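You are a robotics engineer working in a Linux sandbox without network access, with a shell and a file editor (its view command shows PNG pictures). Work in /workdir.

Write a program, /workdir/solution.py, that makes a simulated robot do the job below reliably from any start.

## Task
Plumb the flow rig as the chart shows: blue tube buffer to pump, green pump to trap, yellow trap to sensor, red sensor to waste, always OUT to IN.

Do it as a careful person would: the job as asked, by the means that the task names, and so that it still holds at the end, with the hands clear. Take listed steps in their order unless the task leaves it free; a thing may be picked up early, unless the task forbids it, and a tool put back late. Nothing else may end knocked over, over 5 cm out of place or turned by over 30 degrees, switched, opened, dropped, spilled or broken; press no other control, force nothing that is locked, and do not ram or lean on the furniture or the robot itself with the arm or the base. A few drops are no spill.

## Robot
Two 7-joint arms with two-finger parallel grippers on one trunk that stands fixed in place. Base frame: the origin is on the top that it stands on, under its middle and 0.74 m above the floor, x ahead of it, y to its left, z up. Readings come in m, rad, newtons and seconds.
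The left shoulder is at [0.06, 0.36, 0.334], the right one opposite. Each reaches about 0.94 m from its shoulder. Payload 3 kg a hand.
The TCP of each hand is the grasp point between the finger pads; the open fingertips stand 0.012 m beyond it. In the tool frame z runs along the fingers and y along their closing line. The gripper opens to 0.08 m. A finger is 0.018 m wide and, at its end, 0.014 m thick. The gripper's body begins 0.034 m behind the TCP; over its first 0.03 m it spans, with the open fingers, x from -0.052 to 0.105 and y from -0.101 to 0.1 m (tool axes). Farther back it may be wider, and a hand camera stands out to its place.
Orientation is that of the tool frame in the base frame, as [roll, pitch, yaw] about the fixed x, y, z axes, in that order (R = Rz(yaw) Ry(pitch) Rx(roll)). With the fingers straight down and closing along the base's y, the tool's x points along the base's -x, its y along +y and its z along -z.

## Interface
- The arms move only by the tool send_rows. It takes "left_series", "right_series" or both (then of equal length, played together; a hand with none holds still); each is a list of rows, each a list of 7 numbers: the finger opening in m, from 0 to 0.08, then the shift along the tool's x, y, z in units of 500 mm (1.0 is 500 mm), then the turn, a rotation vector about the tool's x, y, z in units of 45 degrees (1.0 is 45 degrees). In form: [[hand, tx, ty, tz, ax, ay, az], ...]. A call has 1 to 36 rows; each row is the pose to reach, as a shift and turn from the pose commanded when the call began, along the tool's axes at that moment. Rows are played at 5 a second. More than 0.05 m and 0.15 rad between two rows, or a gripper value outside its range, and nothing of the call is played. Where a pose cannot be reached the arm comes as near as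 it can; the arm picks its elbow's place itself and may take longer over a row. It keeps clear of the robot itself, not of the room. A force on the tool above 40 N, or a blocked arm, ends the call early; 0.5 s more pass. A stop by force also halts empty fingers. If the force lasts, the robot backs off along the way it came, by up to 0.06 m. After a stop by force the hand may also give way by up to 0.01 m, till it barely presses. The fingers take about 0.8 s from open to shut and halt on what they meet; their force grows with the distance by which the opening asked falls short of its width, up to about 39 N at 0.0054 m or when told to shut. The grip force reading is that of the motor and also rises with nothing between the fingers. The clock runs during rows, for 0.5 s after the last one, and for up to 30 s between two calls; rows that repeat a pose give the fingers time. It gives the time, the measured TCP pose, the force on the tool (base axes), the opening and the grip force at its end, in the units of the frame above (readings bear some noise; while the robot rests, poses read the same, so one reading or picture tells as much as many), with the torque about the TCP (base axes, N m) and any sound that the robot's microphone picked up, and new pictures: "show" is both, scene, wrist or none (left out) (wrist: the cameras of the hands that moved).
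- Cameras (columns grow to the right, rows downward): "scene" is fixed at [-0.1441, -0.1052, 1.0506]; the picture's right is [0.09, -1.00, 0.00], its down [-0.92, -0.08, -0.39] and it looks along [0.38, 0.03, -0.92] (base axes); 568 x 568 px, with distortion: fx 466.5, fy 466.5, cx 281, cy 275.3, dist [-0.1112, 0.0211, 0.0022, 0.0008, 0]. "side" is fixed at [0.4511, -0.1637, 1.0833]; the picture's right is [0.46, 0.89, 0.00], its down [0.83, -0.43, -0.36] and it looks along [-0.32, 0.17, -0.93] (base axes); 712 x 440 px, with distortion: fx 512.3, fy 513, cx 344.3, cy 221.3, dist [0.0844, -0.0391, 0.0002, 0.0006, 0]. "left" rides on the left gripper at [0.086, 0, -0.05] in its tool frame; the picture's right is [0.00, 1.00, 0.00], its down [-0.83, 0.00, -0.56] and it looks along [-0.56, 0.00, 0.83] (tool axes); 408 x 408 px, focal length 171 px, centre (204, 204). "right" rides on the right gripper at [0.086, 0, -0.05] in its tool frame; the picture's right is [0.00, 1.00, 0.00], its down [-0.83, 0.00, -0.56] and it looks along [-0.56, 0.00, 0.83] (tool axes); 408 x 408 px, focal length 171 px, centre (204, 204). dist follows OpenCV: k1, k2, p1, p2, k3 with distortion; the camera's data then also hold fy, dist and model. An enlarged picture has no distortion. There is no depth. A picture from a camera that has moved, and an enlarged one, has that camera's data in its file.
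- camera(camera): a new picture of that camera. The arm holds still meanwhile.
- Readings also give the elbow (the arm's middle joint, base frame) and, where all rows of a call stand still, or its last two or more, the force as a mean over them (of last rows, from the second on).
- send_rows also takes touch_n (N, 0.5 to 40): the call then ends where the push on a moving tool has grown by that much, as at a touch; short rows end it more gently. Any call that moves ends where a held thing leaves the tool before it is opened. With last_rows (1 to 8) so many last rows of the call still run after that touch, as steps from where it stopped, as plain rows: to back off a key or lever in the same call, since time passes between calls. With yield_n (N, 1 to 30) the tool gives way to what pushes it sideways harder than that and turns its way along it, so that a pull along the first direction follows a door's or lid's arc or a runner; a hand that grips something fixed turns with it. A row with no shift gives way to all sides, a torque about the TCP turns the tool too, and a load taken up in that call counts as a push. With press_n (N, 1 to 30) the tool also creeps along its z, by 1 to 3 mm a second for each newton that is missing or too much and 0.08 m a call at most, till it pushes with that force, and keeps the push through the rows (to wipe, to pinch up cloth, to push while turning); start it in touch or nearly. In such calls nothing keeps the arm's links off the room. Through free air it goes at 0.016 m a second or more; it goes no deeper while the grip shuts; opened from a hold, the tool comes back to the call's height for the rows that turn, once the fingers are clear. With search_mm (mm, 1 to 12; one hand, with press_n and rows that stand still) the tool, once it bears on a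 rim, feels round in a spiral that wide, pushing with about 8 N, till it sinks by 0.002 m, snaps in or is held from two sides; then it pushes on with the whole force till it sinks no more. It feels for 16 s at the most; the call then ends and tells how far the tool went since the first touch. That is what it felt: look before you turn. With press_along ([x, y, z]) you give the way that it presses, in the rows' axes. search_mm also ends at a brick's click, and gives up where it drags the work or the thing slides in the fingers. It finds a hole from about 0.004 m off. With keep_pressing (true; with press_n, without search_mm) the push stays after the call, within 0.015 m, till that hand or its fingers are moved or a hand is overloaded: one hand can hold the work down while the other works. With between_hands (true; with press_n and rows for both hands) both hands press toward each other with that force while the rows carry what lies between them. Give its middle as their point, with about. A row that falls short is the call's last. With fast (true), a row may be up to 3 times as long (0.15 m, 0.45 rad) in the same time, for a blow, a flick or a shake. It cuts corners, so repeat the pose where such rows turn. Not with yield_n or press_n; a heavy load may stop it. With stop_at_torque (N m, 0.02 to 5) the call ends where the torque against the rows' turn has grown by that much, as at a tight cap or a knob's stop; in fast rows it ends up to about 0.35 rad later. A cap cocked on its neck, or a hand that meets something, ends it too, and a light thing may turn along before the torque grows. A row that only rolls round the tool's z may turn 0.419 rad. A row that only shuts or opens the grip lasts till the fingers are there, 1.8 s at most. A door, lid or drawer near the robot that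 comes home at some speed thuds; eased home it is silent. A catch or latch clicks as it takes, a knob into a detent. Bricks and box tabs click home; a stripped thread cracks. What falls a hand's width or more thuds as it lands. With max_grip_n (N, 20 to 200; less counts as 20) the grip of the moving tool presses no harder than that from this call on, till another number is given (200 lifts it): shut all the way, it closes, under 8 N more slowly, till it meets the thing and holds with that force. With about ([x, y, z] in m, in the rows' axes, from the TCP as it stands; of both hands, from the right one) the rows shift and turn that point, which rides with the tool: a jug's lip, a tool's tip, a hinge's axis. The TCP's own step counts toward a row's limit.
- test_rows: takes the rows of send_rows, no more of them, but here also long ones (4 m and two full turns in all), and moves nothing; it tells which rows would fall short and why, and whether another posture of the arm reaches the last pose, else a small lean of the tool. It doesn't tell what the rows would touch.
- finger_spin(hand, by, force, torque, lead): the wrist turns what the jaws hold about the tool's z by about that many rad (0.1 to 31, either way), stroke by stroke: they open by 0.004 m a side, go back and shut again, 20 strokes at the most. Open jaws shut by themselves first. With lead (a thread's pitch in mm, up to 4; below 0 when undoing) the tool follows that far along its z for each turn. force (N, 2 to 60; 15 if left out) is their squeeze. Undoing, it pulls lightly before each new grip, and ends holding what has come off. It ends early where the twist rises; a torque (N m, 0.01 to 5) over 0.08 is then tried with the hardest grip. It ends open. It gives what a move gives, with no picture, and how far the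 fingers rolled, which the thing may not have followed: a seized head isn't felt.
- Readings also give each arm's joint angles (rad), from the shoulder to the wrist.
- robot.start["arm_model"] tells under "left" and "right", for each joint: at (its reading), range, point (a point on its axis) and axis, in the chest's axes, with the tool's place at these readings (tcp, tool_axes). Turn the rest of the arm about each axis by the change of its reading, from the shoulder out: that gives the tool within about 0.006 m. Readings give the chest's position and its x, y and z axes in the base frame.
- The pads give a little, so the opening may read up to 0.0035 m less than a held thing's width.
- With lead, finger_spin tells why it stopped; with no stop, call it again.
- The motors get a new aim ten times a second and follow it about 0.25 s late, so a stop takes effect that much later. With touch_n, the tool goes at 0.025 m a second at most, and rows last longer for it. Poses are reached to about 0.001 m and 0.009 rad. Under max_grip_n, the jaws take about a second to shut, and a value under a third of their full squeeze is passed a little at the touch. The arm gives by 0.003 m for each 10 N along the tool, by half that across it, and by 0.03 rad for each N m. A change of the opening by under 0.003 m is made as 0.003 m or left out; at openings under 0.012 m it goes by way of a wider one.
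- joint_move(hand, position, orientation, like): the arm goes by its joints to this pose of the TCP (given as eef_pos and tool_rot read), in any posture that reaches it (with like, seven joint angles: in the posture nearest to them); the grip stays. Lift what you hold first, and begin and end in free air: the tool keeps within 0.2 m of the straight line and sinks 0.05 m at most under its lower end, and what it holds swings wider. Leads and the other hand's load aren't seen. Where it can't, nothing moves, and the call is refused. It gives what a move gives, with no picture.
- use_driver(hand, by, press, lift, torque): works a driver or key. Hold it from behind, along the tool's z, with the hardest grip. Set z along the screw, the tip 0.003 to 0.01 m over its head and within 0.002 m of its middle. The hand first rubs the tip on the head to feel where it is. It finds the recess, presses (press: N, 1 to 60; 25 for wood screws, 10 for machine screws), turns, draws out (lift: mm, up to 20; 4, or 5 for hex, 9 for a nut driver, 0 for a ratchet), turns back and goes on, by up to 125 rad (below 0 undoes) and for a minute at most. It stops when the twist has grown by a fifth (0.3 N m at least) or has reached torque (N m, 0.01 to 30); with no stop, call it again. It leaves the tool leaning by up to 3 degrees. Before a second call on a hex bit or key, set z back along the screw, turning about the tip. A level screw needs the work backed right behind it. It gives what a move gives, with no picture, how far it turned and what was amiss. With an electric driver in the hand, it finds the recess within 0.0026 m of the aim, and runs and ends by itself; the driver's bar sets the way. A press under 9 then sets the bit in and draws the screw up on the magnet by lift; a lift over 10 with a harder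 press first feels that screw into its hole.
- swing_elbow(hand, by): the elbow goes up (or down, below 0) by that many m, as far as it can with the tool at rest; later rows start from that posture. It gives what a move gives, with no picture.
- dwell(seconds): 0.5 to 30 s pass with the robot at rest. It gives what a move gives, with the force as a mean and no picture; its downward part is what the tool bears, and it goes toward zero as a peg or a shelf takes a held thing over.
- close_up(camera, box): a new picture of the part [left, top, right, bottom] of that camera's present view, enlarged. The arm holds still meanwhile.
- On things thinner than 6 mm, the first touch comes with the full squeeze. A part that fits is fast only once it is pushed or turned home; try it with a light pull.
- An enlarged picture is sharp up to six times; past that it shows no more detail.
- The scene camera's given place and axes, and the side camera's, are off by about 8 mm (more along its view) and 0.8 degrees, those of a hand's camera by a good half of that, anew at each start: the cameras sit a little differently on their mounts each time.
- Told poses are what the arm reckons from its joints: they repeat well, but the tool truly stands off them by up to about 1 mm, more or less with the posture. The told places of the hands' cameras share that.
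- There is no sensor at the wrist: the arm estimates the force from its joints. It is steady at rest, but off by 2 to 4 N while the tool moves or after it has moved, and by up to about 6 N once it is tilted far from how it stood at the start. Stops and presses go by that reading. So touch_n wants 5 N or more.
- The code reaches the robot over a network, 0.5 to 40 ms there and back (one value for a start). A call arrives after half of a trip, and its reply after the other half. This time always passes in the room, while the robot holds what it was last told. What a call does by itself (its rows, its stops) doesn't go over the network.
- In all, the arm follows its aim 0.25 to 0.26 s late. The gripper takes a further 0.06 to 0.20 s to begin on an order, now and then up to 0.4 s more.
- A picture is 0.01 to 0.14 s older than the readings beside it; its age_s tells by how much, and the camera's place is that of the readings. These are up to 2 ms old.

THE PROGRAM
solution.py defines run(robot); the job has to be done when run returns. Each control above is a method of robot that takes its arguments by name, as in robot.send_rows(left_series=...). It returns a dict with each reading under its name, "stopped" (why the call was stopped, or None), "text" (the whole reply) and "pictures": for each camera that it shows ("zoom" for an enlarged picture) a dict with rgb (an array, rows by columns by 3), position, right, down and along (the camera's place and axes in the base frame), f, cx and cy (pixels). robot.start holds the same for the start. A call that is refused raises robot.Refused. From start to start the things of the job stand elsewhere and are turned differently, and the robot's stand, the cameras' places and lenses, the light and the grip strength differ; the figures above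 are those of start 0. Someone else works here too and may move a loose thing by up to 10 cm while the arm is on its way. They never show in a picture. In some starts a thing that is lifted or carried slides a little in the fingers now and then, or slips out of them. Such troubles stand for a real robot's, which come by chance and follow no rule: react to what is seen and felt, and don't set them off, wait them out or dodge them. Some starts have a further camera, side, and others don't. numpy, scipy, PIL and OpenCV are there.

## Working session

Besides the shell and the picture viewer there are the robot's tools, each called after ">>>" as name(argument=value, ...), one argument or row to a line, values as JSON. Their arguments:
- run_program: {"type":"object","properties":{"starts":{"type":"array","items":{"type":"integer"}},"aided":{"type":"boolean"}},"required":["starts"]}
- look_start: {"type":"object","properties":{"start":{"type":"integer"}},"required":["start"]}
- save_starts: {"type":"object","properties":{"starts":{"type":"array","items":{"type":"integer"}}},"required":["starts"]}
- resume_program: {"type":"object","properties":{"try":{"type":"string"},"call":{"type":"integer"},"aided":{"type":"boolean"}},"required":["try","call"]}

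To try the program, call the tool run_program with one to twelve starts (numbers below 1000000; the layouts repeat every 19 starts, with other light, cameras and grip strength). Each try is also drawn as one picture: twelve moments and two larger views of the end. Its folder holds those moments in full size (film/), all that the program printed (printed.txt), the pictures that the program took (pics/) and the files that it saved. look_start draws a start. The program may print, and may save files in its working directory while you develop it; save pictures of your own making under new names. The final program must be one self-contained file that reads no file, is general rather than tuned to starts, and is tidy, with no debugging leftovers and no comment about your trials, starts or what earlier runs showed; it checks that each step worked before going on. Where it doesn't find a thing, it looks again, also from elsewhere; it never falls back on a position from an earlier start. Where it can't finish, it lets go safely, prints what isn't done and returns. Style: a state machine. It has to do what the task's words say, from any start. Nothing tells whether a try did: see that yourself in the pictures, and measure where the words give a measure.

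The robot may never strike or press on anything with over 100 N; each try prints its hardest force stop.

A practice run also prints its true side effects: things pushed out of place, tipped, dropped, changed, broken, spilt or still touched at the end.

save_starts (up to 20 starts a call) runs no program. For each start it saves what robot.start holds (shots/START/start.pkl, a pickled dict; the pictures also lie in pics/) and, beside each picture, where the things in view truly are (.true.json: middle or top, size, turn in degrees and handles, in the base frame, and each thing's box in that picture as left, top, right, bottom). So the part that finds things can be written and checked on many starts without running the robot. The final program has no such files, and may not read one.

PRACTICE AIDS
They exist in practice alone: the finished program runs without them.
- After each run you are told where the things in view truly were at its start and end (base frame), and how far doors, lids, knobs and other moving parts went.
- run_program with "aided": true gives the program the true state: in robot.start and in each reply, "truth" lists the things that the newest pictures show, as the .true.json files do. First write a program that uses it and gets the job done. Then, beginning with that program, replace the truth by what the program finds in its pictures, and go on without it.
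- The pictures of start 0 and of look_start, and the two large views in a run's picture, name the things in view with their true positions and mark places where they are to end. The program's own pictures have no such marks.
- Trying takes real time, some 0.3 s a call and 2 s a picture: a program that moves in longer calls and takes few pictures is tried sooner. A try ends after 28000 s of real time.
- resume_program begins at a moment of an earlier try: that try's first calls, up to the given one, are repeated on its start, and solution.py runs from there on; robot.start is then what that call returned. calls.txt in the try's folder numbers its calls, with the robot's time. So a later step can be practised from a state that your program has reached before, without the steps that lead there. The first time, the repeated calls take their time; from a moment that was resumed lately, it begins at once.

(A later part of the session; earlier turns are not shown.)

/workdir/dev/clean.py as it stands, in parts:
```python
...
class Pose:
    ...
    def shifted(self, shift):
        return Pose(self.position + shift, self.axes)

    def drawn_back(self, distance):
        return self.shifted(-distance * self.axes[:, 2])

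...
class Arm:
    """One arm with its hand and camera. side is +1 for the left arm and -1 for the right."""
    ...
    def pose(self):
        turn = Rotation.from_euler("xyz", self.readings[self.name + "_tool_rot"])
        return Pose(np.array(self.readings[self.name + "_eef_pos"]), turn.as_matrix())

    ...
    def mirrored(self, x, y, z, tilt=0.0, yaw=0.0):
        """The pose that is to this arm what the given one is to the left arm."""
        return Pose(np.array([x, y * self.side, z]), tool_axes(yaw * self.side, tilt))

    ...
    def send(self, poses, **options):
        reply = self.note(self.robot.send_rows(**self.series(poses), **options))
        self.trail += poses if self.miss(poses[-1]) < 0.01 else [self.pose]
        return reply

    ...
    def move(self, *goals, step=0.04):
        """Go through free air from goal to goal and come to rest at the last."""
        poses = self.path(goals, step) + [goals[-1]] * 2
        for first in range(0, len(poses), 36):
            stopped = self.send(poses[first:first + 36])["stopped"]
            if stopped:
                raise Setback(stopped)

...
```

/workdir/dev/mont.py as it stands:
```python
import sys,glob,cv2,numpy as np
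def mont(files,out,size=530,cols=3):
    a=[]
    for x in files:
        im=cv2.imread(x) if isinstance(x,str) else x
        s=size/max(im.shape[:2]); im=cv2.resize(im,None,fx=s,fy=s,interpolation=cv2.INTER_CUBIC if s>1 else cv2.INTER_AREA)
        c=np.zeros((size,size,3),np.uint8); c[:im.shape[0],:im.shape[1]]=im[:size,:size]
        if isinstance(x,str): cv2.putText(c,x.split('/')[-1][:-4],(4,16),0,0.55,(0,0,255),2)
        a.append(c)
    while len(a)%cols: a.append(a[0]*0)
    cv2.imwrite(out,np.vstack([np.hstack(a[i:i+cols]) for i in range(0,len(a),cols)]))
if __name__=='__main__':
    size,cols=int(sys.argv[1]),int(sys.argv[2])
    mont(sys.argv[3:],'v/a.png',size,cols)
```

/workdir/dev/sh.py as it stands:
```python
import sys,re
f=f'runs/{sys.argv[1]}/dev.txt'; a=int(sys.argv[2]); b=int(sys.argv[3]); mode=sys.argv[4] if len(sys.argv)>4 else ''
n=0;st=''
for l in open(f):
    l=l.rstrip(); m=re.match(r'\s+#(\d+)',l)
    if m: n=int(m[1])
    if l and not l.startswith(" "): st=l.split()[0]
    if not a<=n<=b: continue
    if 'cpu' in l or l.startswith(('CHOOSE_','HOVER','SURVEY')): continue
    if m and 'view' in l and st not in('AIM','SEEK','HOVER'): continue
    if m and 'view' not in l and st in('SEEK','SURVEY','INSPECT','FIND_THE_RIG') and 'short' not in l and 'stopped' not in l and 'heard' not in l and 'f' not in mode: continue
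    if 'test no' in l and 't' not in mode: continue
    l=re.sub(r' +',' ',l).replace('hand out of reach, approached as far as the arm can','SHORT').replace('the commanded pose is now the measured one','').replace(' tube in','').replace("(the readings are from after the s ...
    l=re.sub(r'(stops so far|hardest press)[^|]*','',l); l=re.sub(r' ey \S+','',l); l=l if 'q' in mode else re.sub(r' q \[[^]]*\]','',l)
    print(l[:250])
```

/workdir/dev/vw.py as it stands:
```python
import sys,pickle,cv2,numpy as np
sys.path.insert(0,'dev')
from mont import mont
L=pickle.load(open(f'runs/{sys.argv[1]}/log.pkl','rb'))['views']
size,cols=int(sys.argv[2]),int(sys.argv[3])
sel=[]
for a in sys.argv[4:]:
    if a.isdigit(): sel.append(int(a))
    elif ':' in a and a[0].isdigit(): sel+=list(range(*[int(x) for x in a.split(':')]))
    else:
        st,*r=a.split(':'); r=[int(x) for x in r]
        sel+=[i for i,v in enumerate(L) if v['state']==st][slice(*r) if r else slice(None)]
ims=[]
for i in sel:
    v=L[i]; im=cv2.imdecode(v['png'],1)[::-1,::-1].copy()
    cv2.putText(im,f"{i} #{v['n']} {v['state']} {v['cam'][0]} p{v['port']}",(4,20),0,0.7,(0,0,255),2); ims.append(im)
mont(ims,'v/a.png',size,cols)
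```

View /workdir/v/a.png

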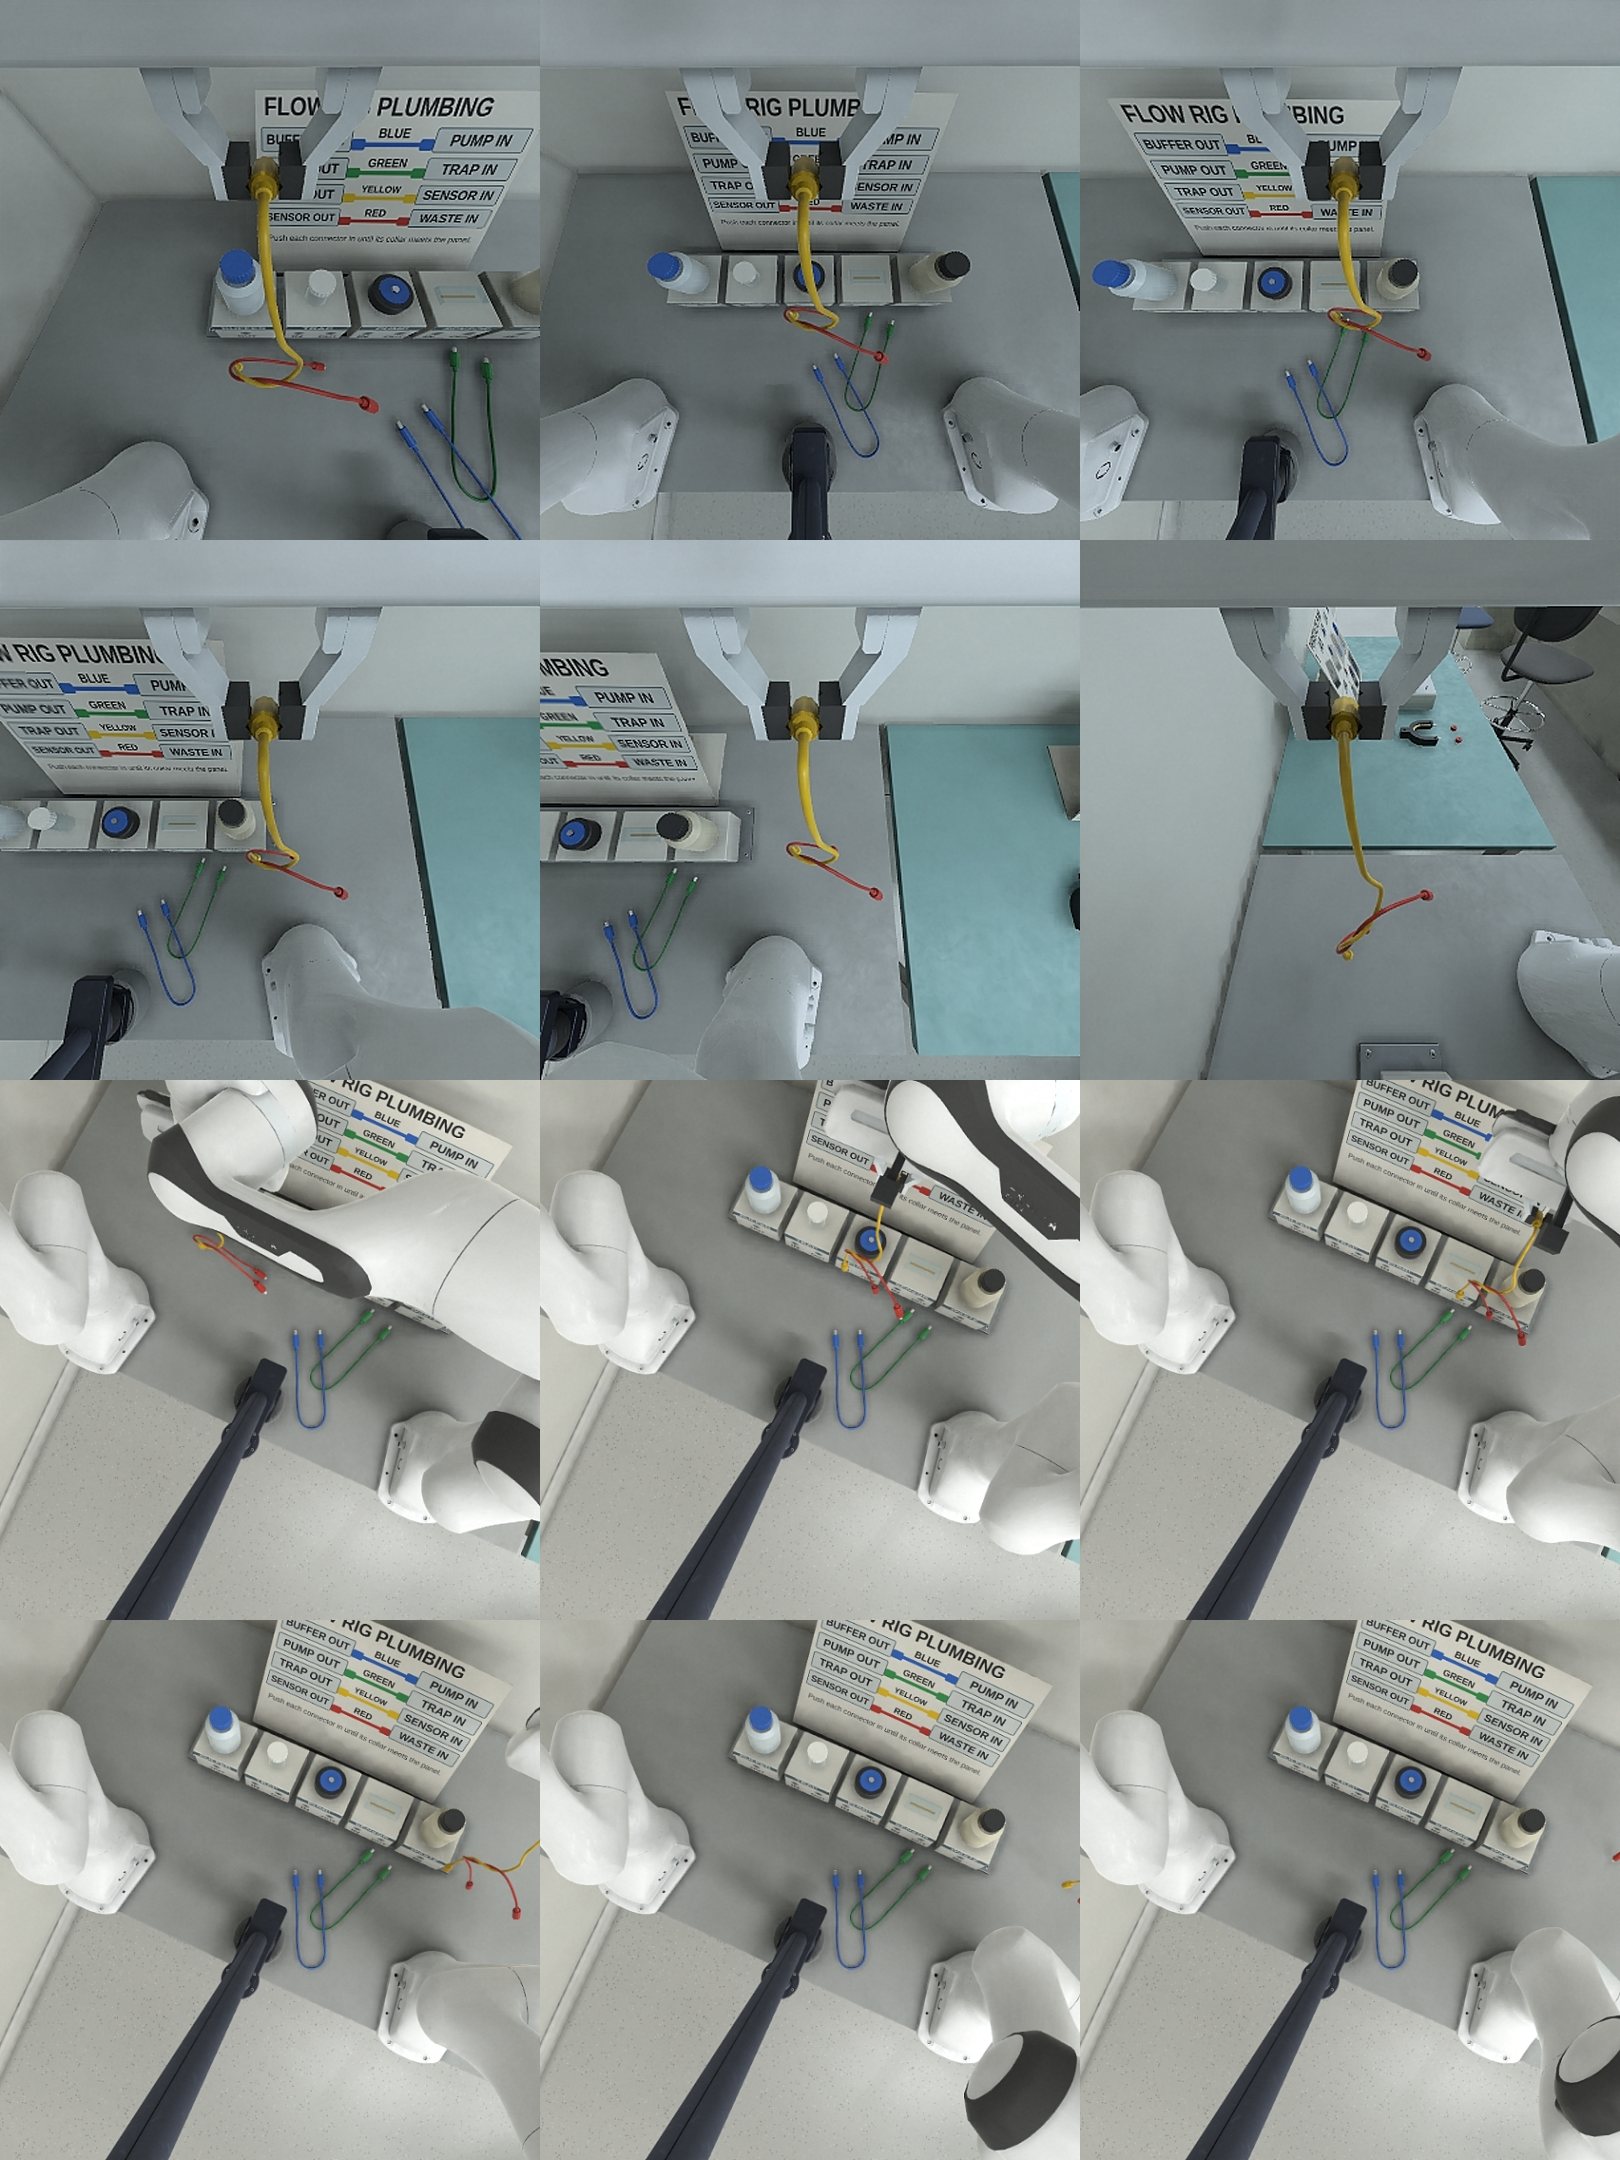

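```bash
cd /workdir && cat > dev/x_link.py <<'E'


def run(robot):
    readings = dict(robot.start)
    arm = Arm(robot, readings, "right", -1)
    arm.opening = 0.0
    def shots(tag):
        r = robot.camera(camera="right")
        p = r["pictures"]["right"]
        cv2.imwrite(f"x_{tag}_right.png", np.ascontiguousarray(p["rgb"][..., ::-1]))
        print(tag, [(t["name"][:3], np.round(t["centre"], 3).tolist()) for t in r.get("truth", []) if "connector" in t["name"] and t["name"][0] in "ry"])
    arm.move(arm.mirrored(0.25, -0.1, 0.36, -5.0))
    shots("0")
    here = arm.pose
    for k, shift in enumerate(([0, 0.024, 0], [0, 0, 0.024], [0.024, 0, 0], [0, 0.024, 0], [0, 0, 0.024])):
        s = np.array(shift)
        poses = [here.shifted(s), here.shifted(-s)] * 6 + [here] * 5 if k < 3 else [here.shifted(s), here.shifted(s), here.shifted(-s), here.shifted(-s)] * 4 + [here] * 5
        r = arm.send(poses)
        print(r["stopped"], arm.heard, arm.width)
        shots(str(k + 1))
E
cat dev/clean.py dev/x_link.py > solution.py
```

```text
(no output)
```

>>> resume_program(
  try="037_start11",
  call=58,
  aided=true,
)

```text
start 11: the program ran to its end; ended at 88 s after 12 calls; force stops 0; side effects: rig yellow tube b is still touched; picture: runs/040_start11/film.png
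truly, at the start (base frame, m): yellow tube middle [0.096, 0.152, 0.005]; yellow connector middle [0.165, 0.233, 0.007], turned -54.0 degrees; yellow connector middle [0.194, 0.194, 0.007], turned -53.0 degrees; red tube middle [0.105, 0.141, 0.005]; red connector middle [0.204, 0.102, 0.007], turned -126.0 degrees; red connector middle [0.174, 0.059, 0.007], turned -125.0 degrees; blue tube middle [0.058, -0.087, 0.004]; blue connector middle [0.14, -0.018, 0.007], turned -63.0 degrees; blue connector middle [0.162, -0.063, 0.007], turned -63.0 degrees; green tube middle [0.14, -0.117, 0.003]; green connector middle [0.246, -0.13, 0.007], turned -110.0 degrees; green connector middle [0.229, -0.177, 0.007], turned -110.0 degrees; plumbing chart middle [0.508, -0.004, 0.133], turned -91.0 degrees
truly, at the end (base frame, m): yellow tube middle [0.18, 0.128, 0.234]; yellow connector middle [0.155, 0.202, 0.083], turned 49.0 degrees; yellow connector middle [0.253, 0.1, 0.352], turned -93.0 degrees; red tube middle [0.178, 0.127, 0.147]; red connector middle [0.22, 0.111, 0.019], turned -97.0 degrees; red connector middle [0.181, 0.037, 0.118], turned -113.0 degrees; blue tube middle [0.058, -0.087, 0.004]; blue connector middle [0.14, -0.018, 0.007], turned -63.0 degrees; blue connector middle [0.162, -0.063, 0.007], turned -63.0 degrees; green tube middle [0.14, -0.117, 0.003]; green connector middle [0.246, -0.13, 0.007], turned -110.0 degrees; green connector middle [0.229, -0.177, 0.007], turned -110.0 degrees; plumbing chart middle [0.508, -0.004, 0.133], turned -91.0 degrees
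0 [('yel', [0.211, 0.216, 0.083]), ('yel', [0.253, 0.1, 0.352]), ('red', [0.231, 0.103, 0.018]), ('red', [0.168, 0.054, 0.124])]
None  0.012
1 [('yel', [0.202, 0.205, 0.082]), ('yel', [0.254, 0.1, 0.351]), ('red', [0.23, 0.099, 0.02]), ('red', [0.159, 0.043, 0.127])]
None  0.012
2 [('yel', [0.179, 0.191, 0.075]), ('yel', [0.253, 0.099, 0.352]), ('red', [0.23, 0.1, 0.018]), ('red', [0.175, 0.039, 0.119])]
None  0.012
3 [('yel', [0.171, 0.188, 0.075]), ('yel', [0.254, 0.1, 0.352]), ('red', [0.23, 0.097, 0.018]), ('red', [0.178, 0.034, 0.121])]
None  0.012
4 [('yel', [0.17, 0.187, 0.075]), ('yel', [0.253, 0.1, 0.352]), ('red', [0.23, 0.098, 0.018]), ('red', [0.18, 0.032, 0.121])]
None  0.012
5 [('yel', [0.155, 0.202, 0.083]), ('yel', [0.253, 0.1, 0.352]), ('red', [0.22, 0.111, 0.019]), ('red', [0.182, 0.036, 0.118])]
```

```bash
cd /workdir && grep -n -B14 -A12 "found no way" runs/037_start9/dev.txt | cut -c1-210 | head -60; cat > dev/x_link.py <<'E'


def run(robot):
    readings = dict(robot.start)
    arm = Arm(robot, readings, "left", 1)
    arm.opening = 0.032
    r = robot.close_up(camera="left", box=[104, 154, 304, 354])
    cv2.imwrite("x_0.png", np.ascontiguousarray(r["pictures"]["zoom"]["rgb"][::-1, ::-1, ::-1]))
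    start = arm.pose
    for k in range(1, 7):
        r = arm.send([arm.pose.drawn_back(0.002)] * 3)
        print(np.round((arm.pose.position - start.position) * 1000, 1), r["left_contact_force"], r["left_ft_torque"], r["stopped"])
E
cat dev/clean.py dev/x_link.py > solution.py
```

```text
90-  cpu 3.2
91-CHOOSE_GRIP red tube in WASTE IN left
92-  grip [0.1661 0.0455 0.0145] [-38.  13.  -0.] spot -0.007 open 0.021 cost 0.05  side [0. 0.]
93-HOVER red tube in WASTE IN left
94-    #86 105.8 send l  p [0.1588 0.0514 0.0541] [-38.1  12.4  -0.2] F [0.4, 1.4, -0.7] w 0.0211 q [ 0.3  0.3  0.7  2.8 -1.8  0.2  2.1] ey 0.2699 
95-    #87 view 19
96-      fit red [ 0.3 -0.7 -0. ] -0.4 0.86
97-TAKE red tube in WASTE IN left
98-    #88 108.5 send l ['touch_n'] p [0.1668 0.0448 0.0143] [-38.3  13.4   0.1] F [-0.3, 0.8, 0.5] w 0.0211 q [-0.   0.6  1.   2.7 -2.   0.6  2.1] ey 0.3001 
99-    #89 109.8 send l  p [0.1667 0.0448 0.0142] [-38.2  13.4   0.1] F [-0.2, 0.7, 0.6] w 0.0118 q [-0.   0.6  1.   2.7 -2.   0.6  2.1] ey 0.3001 
100-    #90 110.9 send l  p [0.1621 0.0485 0.0379] [-38.2  13.4   0.2] F [-0.1, -0.5, -0.4] w 0.0118 q [-0.1  0.5  1.1  2.8 -1.9  0.5  2. ] ey 0.3078 
101-STOW red tube in WASTE IN left
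102-      test no: row 1 (row 1: the arm would meet the robot's body; short by 0.004 m and 0.0 rad; another posture of th
103-    #93 116.5 send l  p [0.2711 0.049  0.3594] [-0.2 -5.2 -0.1] F [-0.7, 1.0, 0.0] w 0.0118 q [-1.1  0.9  2.3  2.5 -0.6  1.4  1.5] ey 0.522 
104:  SETBACK it found no way there; nothing moved
105-RECOVER red tube in WASTE IN left
106-    #94 123.6 send l  p [ 0.2408 -0.1998  0.1195] [0.4 9.9 0.1] F [-0.4, -0.3, 1.1] w 0.0118 q [-0.9 -0.7  2.2  2.1  0.6  0.7  0.9] ey 0.129 
107-    #95 128.2 send l ['touch_n'] p [ 0.2419 -0.2001  0.0326] [ 0.6 10.4 -0.3] F [-1.3, 2.7, 3.4] w 0.0118 q [-1.1 -0.8  2.4  2.   0.7  0.5  0.9] ey 0.0911 stopped in row 20 (left hand): the force on the too
108-    #96 129.3 send l  p [ 0.2419 -0.2001  0.0326] [ 0.6 10.4 -0.3] F [-0.1, 1.3, 1.0] w 0.0248 q [-1.1 -0.8  2.4  2.   0.7  0.5  0.9] ey 0.0911 
109-    #97 130.7 send l  p [ 0.2421 -0.2     0.0622] [ 0.6 10.4 -0.3] F [-0.2, -0.9, 0.2] w 0.0248 q [-1.  -0.8  2.3  2.1  0.7  0.6  0.9] ey 0.103 
110-SEEK red tube in WASTE IN left
111-    #99 133.5 send l  p [ 0.2505 -0.0198  0.2899] [-0.2 -0.3 -0. ] F [-0.9, 1.3, -0.7] w 0.0797 q [ 0.1 -0.5  0.9  2.5  0.5  1.   0.7] ey 0.31 
112-    #100 135.8 join l  p [ 0.2498 -0.0198  0.2895] [ 0.1 -0.2 -0. ] F [0.7, 0.3, 0.5] w 0.0797 q [ 1.1 -0.3 -0.   2.5  0.   0.9  1.1] ey 0.3778 
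113-    #102 137.3 send l  p [ 0.2589 -0.0002  0.2405] [ -0.2 -19.8  -0.1] F [-0.4, 0.8, 0.6] w 0.0797 q [ 1.1 -0.2 -0.2  2.5  0.3  1.   0.8] ey 0.3408 
114-    #103 view 20
115-  target [ 0.2519 -0.203   0.0064]
116-SURVEY red tube in WASTE IN left
```

>>> resume_program(
  try="038_start15",
  call=377,
  aided=true,
)

```text
start 15: the program ran to its end; ended at 611 s after 7 calls; force stops 0; side effects: none; picture: runs/041_start15/film.png
truly, at the start (base frame, m): yellow tube middle [0.134, 0.146, 0.005]; yellow connector middle [0.229, 0.199, 0.007], turned -73.0 degrees; yellow connector middle [0.238, 0.149, 0.007], turned -74.0 degrees; red tube middle [0.099, 0.075, 0.004]; red connector middle [0.2, 0.053, 0.007], turned -118.0 degrees; red connector middle [0.185, 0.009, 0.007], turned -115.0 degrees; blue tube middle [0.121, -0.09, 0.003]; blue connector middle [0.228, -0.082, 0.007], turned -99.0 degrees; blue connector middle [0.22, -0.131, 0.007], turned -99.0 degrees; green tube middle [0.009, -0.2, 0.003]; green connector middle [0.097, -0.139, 0.007], turned -69.0 degrees; green connector middle [0.114, -0.186, 0.007], turned -69.0 degrees; plumbing chart middle [0.526, 0.012, 0.133], turned -89.0 degrees
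truly, at the end (base frame, m): yellow tube middle [0.176, 0.001, 0.026]; yellow connector middle [0.269, 0.086, 0.047], turned -90.0 degrees; yellow connector middle [0.269, -0.086, 0.047], turned -90.0 degrees; red tube middle [0.165, -0.19, 0.012]; red connector middle [0.255, -0.127, 0.007], turned -75.0 degrees; red connector middle [0.268, -0.224, 0.048], turned -91.0 degrees; blue tube middle [0.18, 0.125, 0.024]; blue connector middle [0.269, 0.224, 0.047], turned -90.0 degrees; blue connector middle [0.269, 0.026, 0.047], turned -90.0 degrees; green tube middle [0.175, 0.056, 0.025]; green connector middle [0.269, 0.138, 0.047], turned -89.0 degrees; green connector middle [0.269, -0.026, 0.047], turned -90.0 degrees; plumbing chart middle [0.526, 0.012, 0.133], turned -89.0 degrees
[ 0.2 -0.2  0.1] [-25.0, 0.3, -4.4] [0.09, 0.01, 0.39] None
[0.2 0.2 0.1] [-23.1, -3.1, -9.5] [0.04, 0.07, 0.38] None
[0.2 0.2 0.1] [-21.9, -3.0, -11.6] [0.0, 0.09, 0.34] None
[0.4 0.9 1.3] [-19.7, -2.7, -12.9] [0.03, 0.02, 0.41] None
[0.2 1.5 3. ] [-18.3, -2.6, -13.7] [0.02, 0.0, 0.24] None
[0.2 1.6 4.9] [-17.0, -1.9, -13.0] [0.01, -0.04, 0.26] None
```

```bash
cd /workdir && python3 - <<'E'
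import re,glob,numpy as np
def nums(s): return [float(x) for x in re.findall(r'-?\d+\.?\d*',s)]
for f in sorted(glob.glob('runs/038*/dev.txt'))[:4]:
    L=[l for l in open(f) if re.match(r'\s+#\d+ \d',l)]
    for i,l in enumerate(L):
        if 'press_n' in l and 'press_n' not in L[i+1]:
            a,b,c=[np.array(nums(x.split(' p ')[1])[:9]) for x in L[i:i+3]]
            t=np.radians(b[4]); exp=b[:3]+0.024*np.array([-np.sin(t),0,np.cos(t)])
            print(f[5:16],l.split()[0],'snap' in l,'search' if 'went' in l else 'rock  ', np.round(a[:3]*1000,1),a[4],a[6],'| open',np.round((b-a)[:3]*1000,1),b[6],'| err',np.round((c[:3]-exp)*1000,1),round(c[4]-b[4],1))
E
```

```text
038_start12 #157 True search [266.6 223.9  55.2] 23.5 0.3 | open [-0.1  0.  -0.1] -0.4 | err [-0.5 -0.1 -0. ] 0.0
038_start12 #189 True search [261.   25.7  55.2] 12.5 -0.2 | open [0. 0. 0.] 0.8 | err [-0.6  0.  -0.2] 0.0
038_start12 #265 True search [268.6 137.9  54.9] 9.8 0.4 | open [ 0.   0.  -0.1] 2.7 | err [-0.  -0.2 -0. ] 0.0
038_start12 #301 True search [263.  -26.2  54.7] 12.5 0.6 | open [ 0.   0.  -0.1] 1.2 | err [ 0.4  0.3 -0.3] 0.0
038_start12 #343 True search [260.5  85.6  56.6] 20.0 0.5 | open [ 0.   0.  -0.1] 0.8 | err [ 0.1  0.4 -0.4] 0.0
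038_start12 #408 True search [260.9 -86.   55.3] 13.0 4.2 | open [ 0.   0.  -0.1] 2.8 | err [-0.2  0.6 -0.4] 0.0
038_start12 #449 True search [ 264.5 -224.4   54.5] 20.8 1.1 | open [ 0.   0.  -0.1] 1.8 | err [ 0.3 -0.4 -0.2] 0.0
038_start12 #507 True search [ 269.5 -138.4   55.7] 8.9 -0.8 | open [0.  0.  0.1] -0.5 | err [ 0.  -0.3 -0.6] 0.0
038_start13 #135 True search [263.2 224.5  56.5] 24.8 -0.2 | open [ 0.   0.  -0.1] -0.5 | err [ 0.5  0.5 -0.3] 0.0
038_start13 #168 True search [263.1  26.5  56.1] 21.6 -0.2 | open [-0.1  0.  -0.1] 0.3 | err [-0.1 -0.4 -0.3] 0.0
038_start13 #238 True search [263.3 138.3  54.9] 11.0 -1.7 | open [ 0.   0.  -0.1] -1.4 | err [-0.4 -0.4  0. ] 0.0
038_start13 #271 True search [262.3 -25.7  54.3] 12.8 -0.4 | open [0. 0. 0.] 0.8 | err [ 0.1  0.5 -0. ] 0.0
038_start13 #313 True search [259.3  86.4  53.4] 23.3 -1.3 | open [ 0.1  0.  -0.1] -0.2 | err [-0.   0.4 -0.1] 0.0
038_start13 #350 True search [260.7 -86.1  54.3] 12.7 0.0 | open [0. 0. 0.] 0.6 | err [-0.5 -0.4 -0.3] 0.0
038_start13 #391 True search [ 259.8 -224.3   55.5] 28.1 -0.4 | open [0. 0. 0.] 0.5 | err [ 0.2  0.  -0.7] 0.0
038_start13 #449 True search [ 263.5 -138.4   55.5] 12.7 -1.2 | open [-0.1  0.  -0.1] -0.5 | err [-0.4 -0.6 -0.3] 0.0
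038_start15 #134 True search [262.9 224.6  56.1] 25.5 -3.0 | open [0.  0.1 0. ] -2.3 | err [ 0.3  0.2 -0.4] 0.0
038_start15 #167 True search [264.8  26.3  54.8] 12.6 -1.3 | open [0. 0. 0.] -2.4 | err [-0.7  0.8 -0.2] 0.0
038_start15 #225 True search [269.1 137.9  54.9] 11.4 -4.9 | open [-0.1  0.1  0.1] -4.5 | err [ 0.   0.4 -0.4] 0.0
038_start15 #255 True search [264.7 -25.3  54.9] 11.9 -2.4 | open [ 0.   0.  -0.1] -1.9 | err [ 0.4  0.  -0.3] 0.0
038_start15 #297 True search [260.4  86.1  54.8] 25.9 -3.8 | open [0. 0. 0.] -4.1 | err [-0.6  0.2  0.2] 0.0
038_start15 #334 True search [264.3 -86.   54.3] 12.7 -1.0 | open [-0.1  0.   0. ] -1.7 | err [-0.9 -0.1  0.1] 0.0
038_start15 #376 True rock   [ 267.  -223.6   58.2] 23.6 -28.6 | open [-0.1  0.   0. ] -1.2 | err [  9.9   1.5 -19.3] -0.3
038_start15 #436 True search [ 268.6 -137.9   56.1] 13.2 -2.7 | open [ 0.   0.1 -0.1] -1.7 | err [0.1 0.1 0.4] 0.0
038_start17 #134 True search [266.9 223.8  55.7] 24.9 -0.6 | open [ 0.   0.  -0.1] -0.4 | err [ 0.   0.5 -0.5] 0.0
038_start17 #167 True search [263.4  26.4  56.2] 15.0 0.1 | open [0. 0. 0.] 0.2 | err [-0.8 -0.2 -0.2] 0.0
038_start17 #236 True search [266.  138.1  56.5] 8.0 1.0 | open [-0.1  0.  -0.1] -0.1 | err [-0.6 -0.1  0.3] 0.0
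038_start17 #278 True search [262.9 -26.2  55.7] 16.2 -0.2 | open [0. 0. 0.] -0.2 | err [ 0.5 -0.1  0.2] 0.0
038_start17 #355 True search [261.7  86.   54.2] 24.3 -0.6 | open [ 0.   0.  -0.1] -0.1 | err [-0.3  0.5 -0.1] 0.0
038_start17 #392 True search [263.9 -86.3  52.8] 20.6 1.1 | open [ 0.   0.  -0.1] 2.0 | err [ 0.1 -0.1  0.4] -0.1
038_start17 #436 True search [ 266.4 -224.3   55.5] 26.4 1.3 | open [ 0.   0.1 -0.1] 1.9 | err [-0.2 -0.2 -0.3] 0.0
038_start17 #494 True search [ 268.8 -137.9   55.4] 11.0 -1.3 | open [0.  0.1 0. ] 0.5 | err [-0.2 -0.5 -0.2] -0.1
```

```bash
cd /workdir && for f in runs/03[5-8]*/dev.txt; do grep -B1 -A4 "^STOW" $f | grep -E "#[0-9]+ .* p " | head -20 | awk -v f=$f 'BEGIN{} {print substr(f,6,11), $0}' | sed 's/F \[[^]]*\]//' | awk '{print}' | grep -v join | cut -c1-150; done | awk 'NR%1==0' | sed 's/  */ /g' | grep -E " l " | head -60
```

```text
035_start0/ #92 113.0 send l p [0.2336 0.0121 0.037 ] [15.9 26. -0.5] w 0.0116 q [ 2.3 0.6 -0.9 2.7 0. 0.1 1.7] ey 0.158 
035_start0/ #95 117.1 send l p [0.2603 0.0119 0.29 ] [-0.1 -5. 0.1] w 0.0116 q [ 1.8 -0.5 -0.8 2.6 -0.3 1. 1.3] ey 0.4439 
035_start1/ #92 110.1 send l p [0.1944 0.0058 0.0374] [-33. 12.7 0.2] w 0.0115 q [ 0.3 0.4 0.7 2.6 -1.7 0.4 2. ] ey 0.258 
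035_start1/ #94 113.6 send l p [0.2593 0.007 0.2905] [-0.3 -4.9 -0.2] w 0.0115 q [ 0.3 -0.5 0.7 2.5 0.4 1.1 0.7] ey 0.338 
036_start14 #91 106.0 send l p [0.1972 0.066 0.0376] [37. 12.9 0.1] w 0.0027 q [-0.9 -0.4 2.3 2.9 0.4 0.2 1.7] ey 0.1939 
036_start14 #93 109.2 send l p [0.2593 0.0674 0.2902] [-0.2 -4.9 -0.2] w 0.0027 q [ 0.4 -0.6 0.5 2.7 0.4 1.1 0.6] ey 0.366 
036_start16 #133 110.9 send l p [0.2223 0.1227 0.0358] [23.6 29.8 -0.1] w 0.0115 q [-0.6 -0.6 2.3 2.9 0.7 0.1 1.4] ey 0.181 
036_start16 #135 114.0 send l p [0.2597 0.1216 0.2902] [-0.1 -4.9 0.2] w 0.0115 q [ 0.2 -0.8 0.7 2.8 0.6 1.2 0.4] ey 0.3409 
036_start2/ #91 109.5 send l p [0.2234 0.011 0.039 ] [20.1 17.8 -0.1] w 0.0118 q [ 2.1 0.4 -0.8 2.7 0. 0.1 1.7] ey 0.1709 
036_start2/ #93 113.3 send l p [0.2591 0.0101 0.2902] [ 0.3 -4.7 0.3] w 0.0118 q [ 2. -0.6 -1. 2.5 -0.5 1.1 1.4] ey 0.4631 
036_start3/ #91 109.5 send l p [0.2034 0.1476 0.0365] [36.6 29.7 0.1] w 0.0105 q [-0.3 -0.8 2.2 2.9 1. 0.3 1.4] ey 0.214 
036_start3/ #93 112.7 send l p [0.2597 0.1476 0.2902] [-0.3 -4.6 0. ] w 0.0104 q [-0.1 -1.1 0.8 2.8 0.7 1.4 0.2] ey 0.2777 
036_start5/ #91 106.8 send l p [0.2087 0.1118 0.0376] [29.6 12.9 -0.2] w 0.0029 q [-0.9 -0.3 2.4 3. 0.8 0. 1.2] ey 0.1939 
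036_start5/ #93 110.0 send l p [0.2594 0.1119 0.29 ] [ 0.4 -4.6 0.1] w 0.003 q [ 0.3 -0.8 0.6 2.8 0.5 1.2 0.5] ey 0.359 
036_start6/ #97 110.0 send l p [0.1758 0.0451 0.0381] [52.4 12.9 0.3] w 0.0118 q [-0.8 -0.4 2.3 2.8 0.5 0.3 1.9] ey 0.1941 
036_start6/ #99 113.4 send l p [0.2594 0.0456 0.2905] [-0.3 -5.1 -0.1] w 0.0118 q [ 0.4 -0.6 0.6 2.6 0.4 1.1 0.6] ey 0.354 
037_start10 #115 136.3 send l p [0.2078 0.0156 0.0379] [ 0.4 13.2 -0. ] w 0.0117 q [ 1.7 0.3 -0.6 2.7 -0.8 0. 1.9] ey 0.1889 
037_start10 #117 140.0 send l p [0.2701 0.016 0.3601] [-0.1 -5.1 -0.1] w 0.0113 q [ 1.7 -0.6 -0.6 2.4 -0.3 1.2 1.2] ey 0.4622 
037_start14 #96 111.2 send l p [0.2237 0.1465 0.0391] [ 7. 7. -0.1] w 0.0117 q [-0.8 -0.4 2.2 2.9 1.7 0.2 -0.1] ey 0.1861 
037_start14 #98 115.0 send l p [0.2698 0.1008 0.3607] [ 0.4 -5. -0.1] w 0.0117 q [-0. -0.9 0.7 2.6 0.6 1.5 0.3] ey 0.2969 
037_start2/ #90 110.3 send l p [0.223 0.0102 0.0379] [20.5 18. -0. ] w 0.0118 q [ 2.1 0.4 -0.8 2.7 0. 0.2 1.7] ey 0.17 
037_start2/ #92 114.5 send l p [0.2695 0.0111 0.3605] [-0.1 -4.9 -0.3] w 0.0118 q [ 2.1 -0.8 -0.9 2.4 -0.5 1.3 1.5] ey 0.486 
037_start5/ #135 158.8 send l p [0.182 0.0864 0.0373] [36.1 13. -0.1] w 0.0117 q [-0.8 -0.3 2.3 2.9 0.4 0.1 1.7] ey 0.204 
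037_start5/ #137 162.5 send l p [0.27 0.0866 0.36 ] [ 0.3 -4.9 0.3] w 0.0117 q [ 0.4 -0.7 0.4 2.6 0.3 1.3 0.6] ey 0.3821 
037_start9/ #90 110.9 send l p [0.1621 0.0485 0.0379] [-38.2 13.4 0.2] w 0.0118 q [-0.1 0.5 1.1 2.8 -1.9 0.5 2. ] ey 0.3078 
037_start9/ #93 116.5 send l p [0.2711 0.049 0.3594] [-0.2 -5.2 -0.1] w 0.0118 q [-1.1 0.9 2.3 2.5 -0.6 1.4 1.5] ey 0.522 
037_start9/ #119 153.9 send l p [ 0.2173 -0.1073 0.0377] [24.8 21.9 -0.1] w 0.0118 q [ 2.2 0.7 -0.7 2.3 0.2 0.4 1.8] ey 0.1288 
037_start9/ #121 157.7 send l p [ 0.2687 -0.1071 0.3605] [ 0.4 -4.9 0.1] w 0.0118 q [ 2.3 -0.3 -1.1 2.1 -0.2 1.2 1.3] ey 0.343 
038_start12 #90 111.1 send l p [0.2259 0.0257 0.0369] [19.8 26. 0.3] w 0.012 q [ 2.4 0.6 -0.9 2.7 0.1 0.2 1.7] ey 0.1651 
038_start12 #93 115.8 send l p [0.2698 0.0276 0.3602] [ 0. -4.9 -0.3] w 0.012 q [ 1.9 -0.7 -0.8 2.4 -0.4 1.3 1.4] ey 0.4881 
038_start13 #90 110.1 send l p [0.2406 0.0195 0.037 ] [13.9 30.1 0. ] w 0.0115 q [ 2.4 0.7 -0.9 2.7 0.3 0.1 1.5] ey 0.1549 
038_start13 #93 114.7 send l p [0.2695 0.0205 0.3602] [-0.1 -4.9 0.1] w 0.0115 q [ 2. -0.7 -0.8 2.4 -0.5 1.3 1.4] ey 0.4868 
038_start15 #90 113.0 send l p [0.1838 0.0431 0.0384] [-56.7 13. 0.1] w 0.0116 q [ 0.3 0.4 0.6 2.7 -2. 0.2 1.9] ey 0.2601 
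038_start15 #92 118.0 send l p [0.2704 0.0426 0.3597] [-0.2 -5.1 -0. ] w 0.0116 q [ 0.9 -0.5 0. 2.5 0.1 1.2 0.9] ey 0.423 
038_start17 #90 109.5 send l p [0.225 0.0233 0.0369] [-21.1 25.9 -0. ] w 0.0115 q [-0.8 -0.7 2.1 2.8 -0.5 -0.4 1.6] ey 0.139 
038_start17 #92 113.4 send l p [0.2688 0.0224 0.3602] [ 0.2 -4.9 0.2] w 0.0115 q [ 0.7 -0.5 0.3 2.4 0.2 1.2 0.8] ey 0.386 
038_start18 #90 111.2 send l p [0.229 0.0613 0.037 ] [19.6 26. 0.2] w 0.0116 q [-0.7 -0.6 2.2 2.8 0.2 0.1 1.7] ey 0.1701 
038_start18 #92 115.0 send l p [0.2697 0.0633 0.3601] [-0.2 -4.8 -0. ] w 0.0116 q [ 0.4 -0.6 0.4 2.5 0.3 1.3 0.7] ey 0.3812 
038_start4/ #90 111.2 send l p [0.2102 0.0132 0.0369] [24.6 12.9 -0.2] w 0.0117 q [ 2. 0.4 -0.7 2.7 0.1 0.2 1.7] ey 0.1792 
038_start4/ #92 114.9 send l p [0.2694 0.0125 0.3605] [ 0.1 -4.9 0.1] w 0.0117 q [ 2.1 -0.8 -0.9 2.4 -0.5 1.3 1.5] ey 0.485 
038_start7/ #90 107.6 send l p [0.1504 0.04 0.0373] [ 9.9 -27.9 0.1] w 0.0117 q [1.2 0.2 0. 2.7 1.1 0.5 0.4] ey 0.2171 
038_start7/ #92 111.6 send l p [0.2702 0.0416 0.3599] [ 0.1 -5.1 -0.2] w 0.0117 q [ 0.9 -0.5 0. 2.5 0.1 1.2 0.9] ey 0.4239 
038_start8/ #90 110.2 send l p [0.2121 0.0648 0.0373] [ 8.5 13. -0.1] w 0.0116 q [-1.1 -0.3 2.4 2.9 0.2 -0.1 1.3] ey 0.189 
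038_start8/ #92 114.0 send l p [0.2694 0.0652 0.3598] [-0. -4.7 -0.1] w 0.0116 q [ 0.3 -0.7 0.5 2.5 0.4 1.3 0.6] ey 0.3681 
```

```bash
cd /workdir && python3 dev/vw.py 037_start5 400 4 123 136 140 145 151 157 163 165 && cp v/a.png v/b.png && python3 dev/vw.py 037_start14 400 4 84 88 89 94 && python3 -c "
import cv2,numpy as np
cv2.imwrite('v/a.png',np.vstack([cv2.imread('v/b.png'),cv2.imread('v/a.png')]))"; python3 dev/sh.py 037_start14 494 506 f | cut -c1-220
```

```text
 #494 721.6 l p [ 0.2165 -0.125 0.0376] [ 5.6 12.9 0. ] F [0.7, 1.8, 0.1] w 0.0117
CARRY red SENSOR OUT left
 #496 725.7 l T p [ 0.2405 -0.1383 0.054 ] [ 0.1 12.3 0.1] F [1.2, 1.2, 0.3] w 0.0117
 #497 726.8 l p [ 0.2406 -0.1382 0.0541] [ 0.3 12. -0.3] F [1.4, 1.2, 0.2] w 0.0117
AIM red SENSOR OUT left
 #498 view 88
 held (array([3.4, 0.1, 0.3]), 2) true (array([ 3.3, 0.2, -0.5]), 2)
 #500 729.4 l p [ 0.2456 -0.138 0.0538] [ 0.1 11.9 0.4] F [0.7, -0.2, -0.2] w 0.0117
PRESS red SENSOR OUT left
 #501 738.7 l P p [ 0.2645 -0.1389 0.0526] [1.7 7.4 0.2] F [2.5, 1.5, -0.8] w 0.0117 the left went: [0.0134, -0.0007, -0.0012] | stopped in row 3 (left hand): it sank and bears again, or is held from two sides; 
 #502 742.6 l P p [ 0.2704 -0.1388 0.0534] [0.5 5.9 0.4] F [-27.7, 5.9, 3.8] w 0.012
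 #503 744.4 l p [ 0.2633 -0.1398 0.0529] [1.6 6.6 0.3] F [1.9, 0.6, -0.6] w 0.012
AIM red SENSOR OUT left
 #504 view 89
 held None true (array([-15. , 0.5, 1.2]), 4)
LAY_OUT red SENSOR OUT left
```

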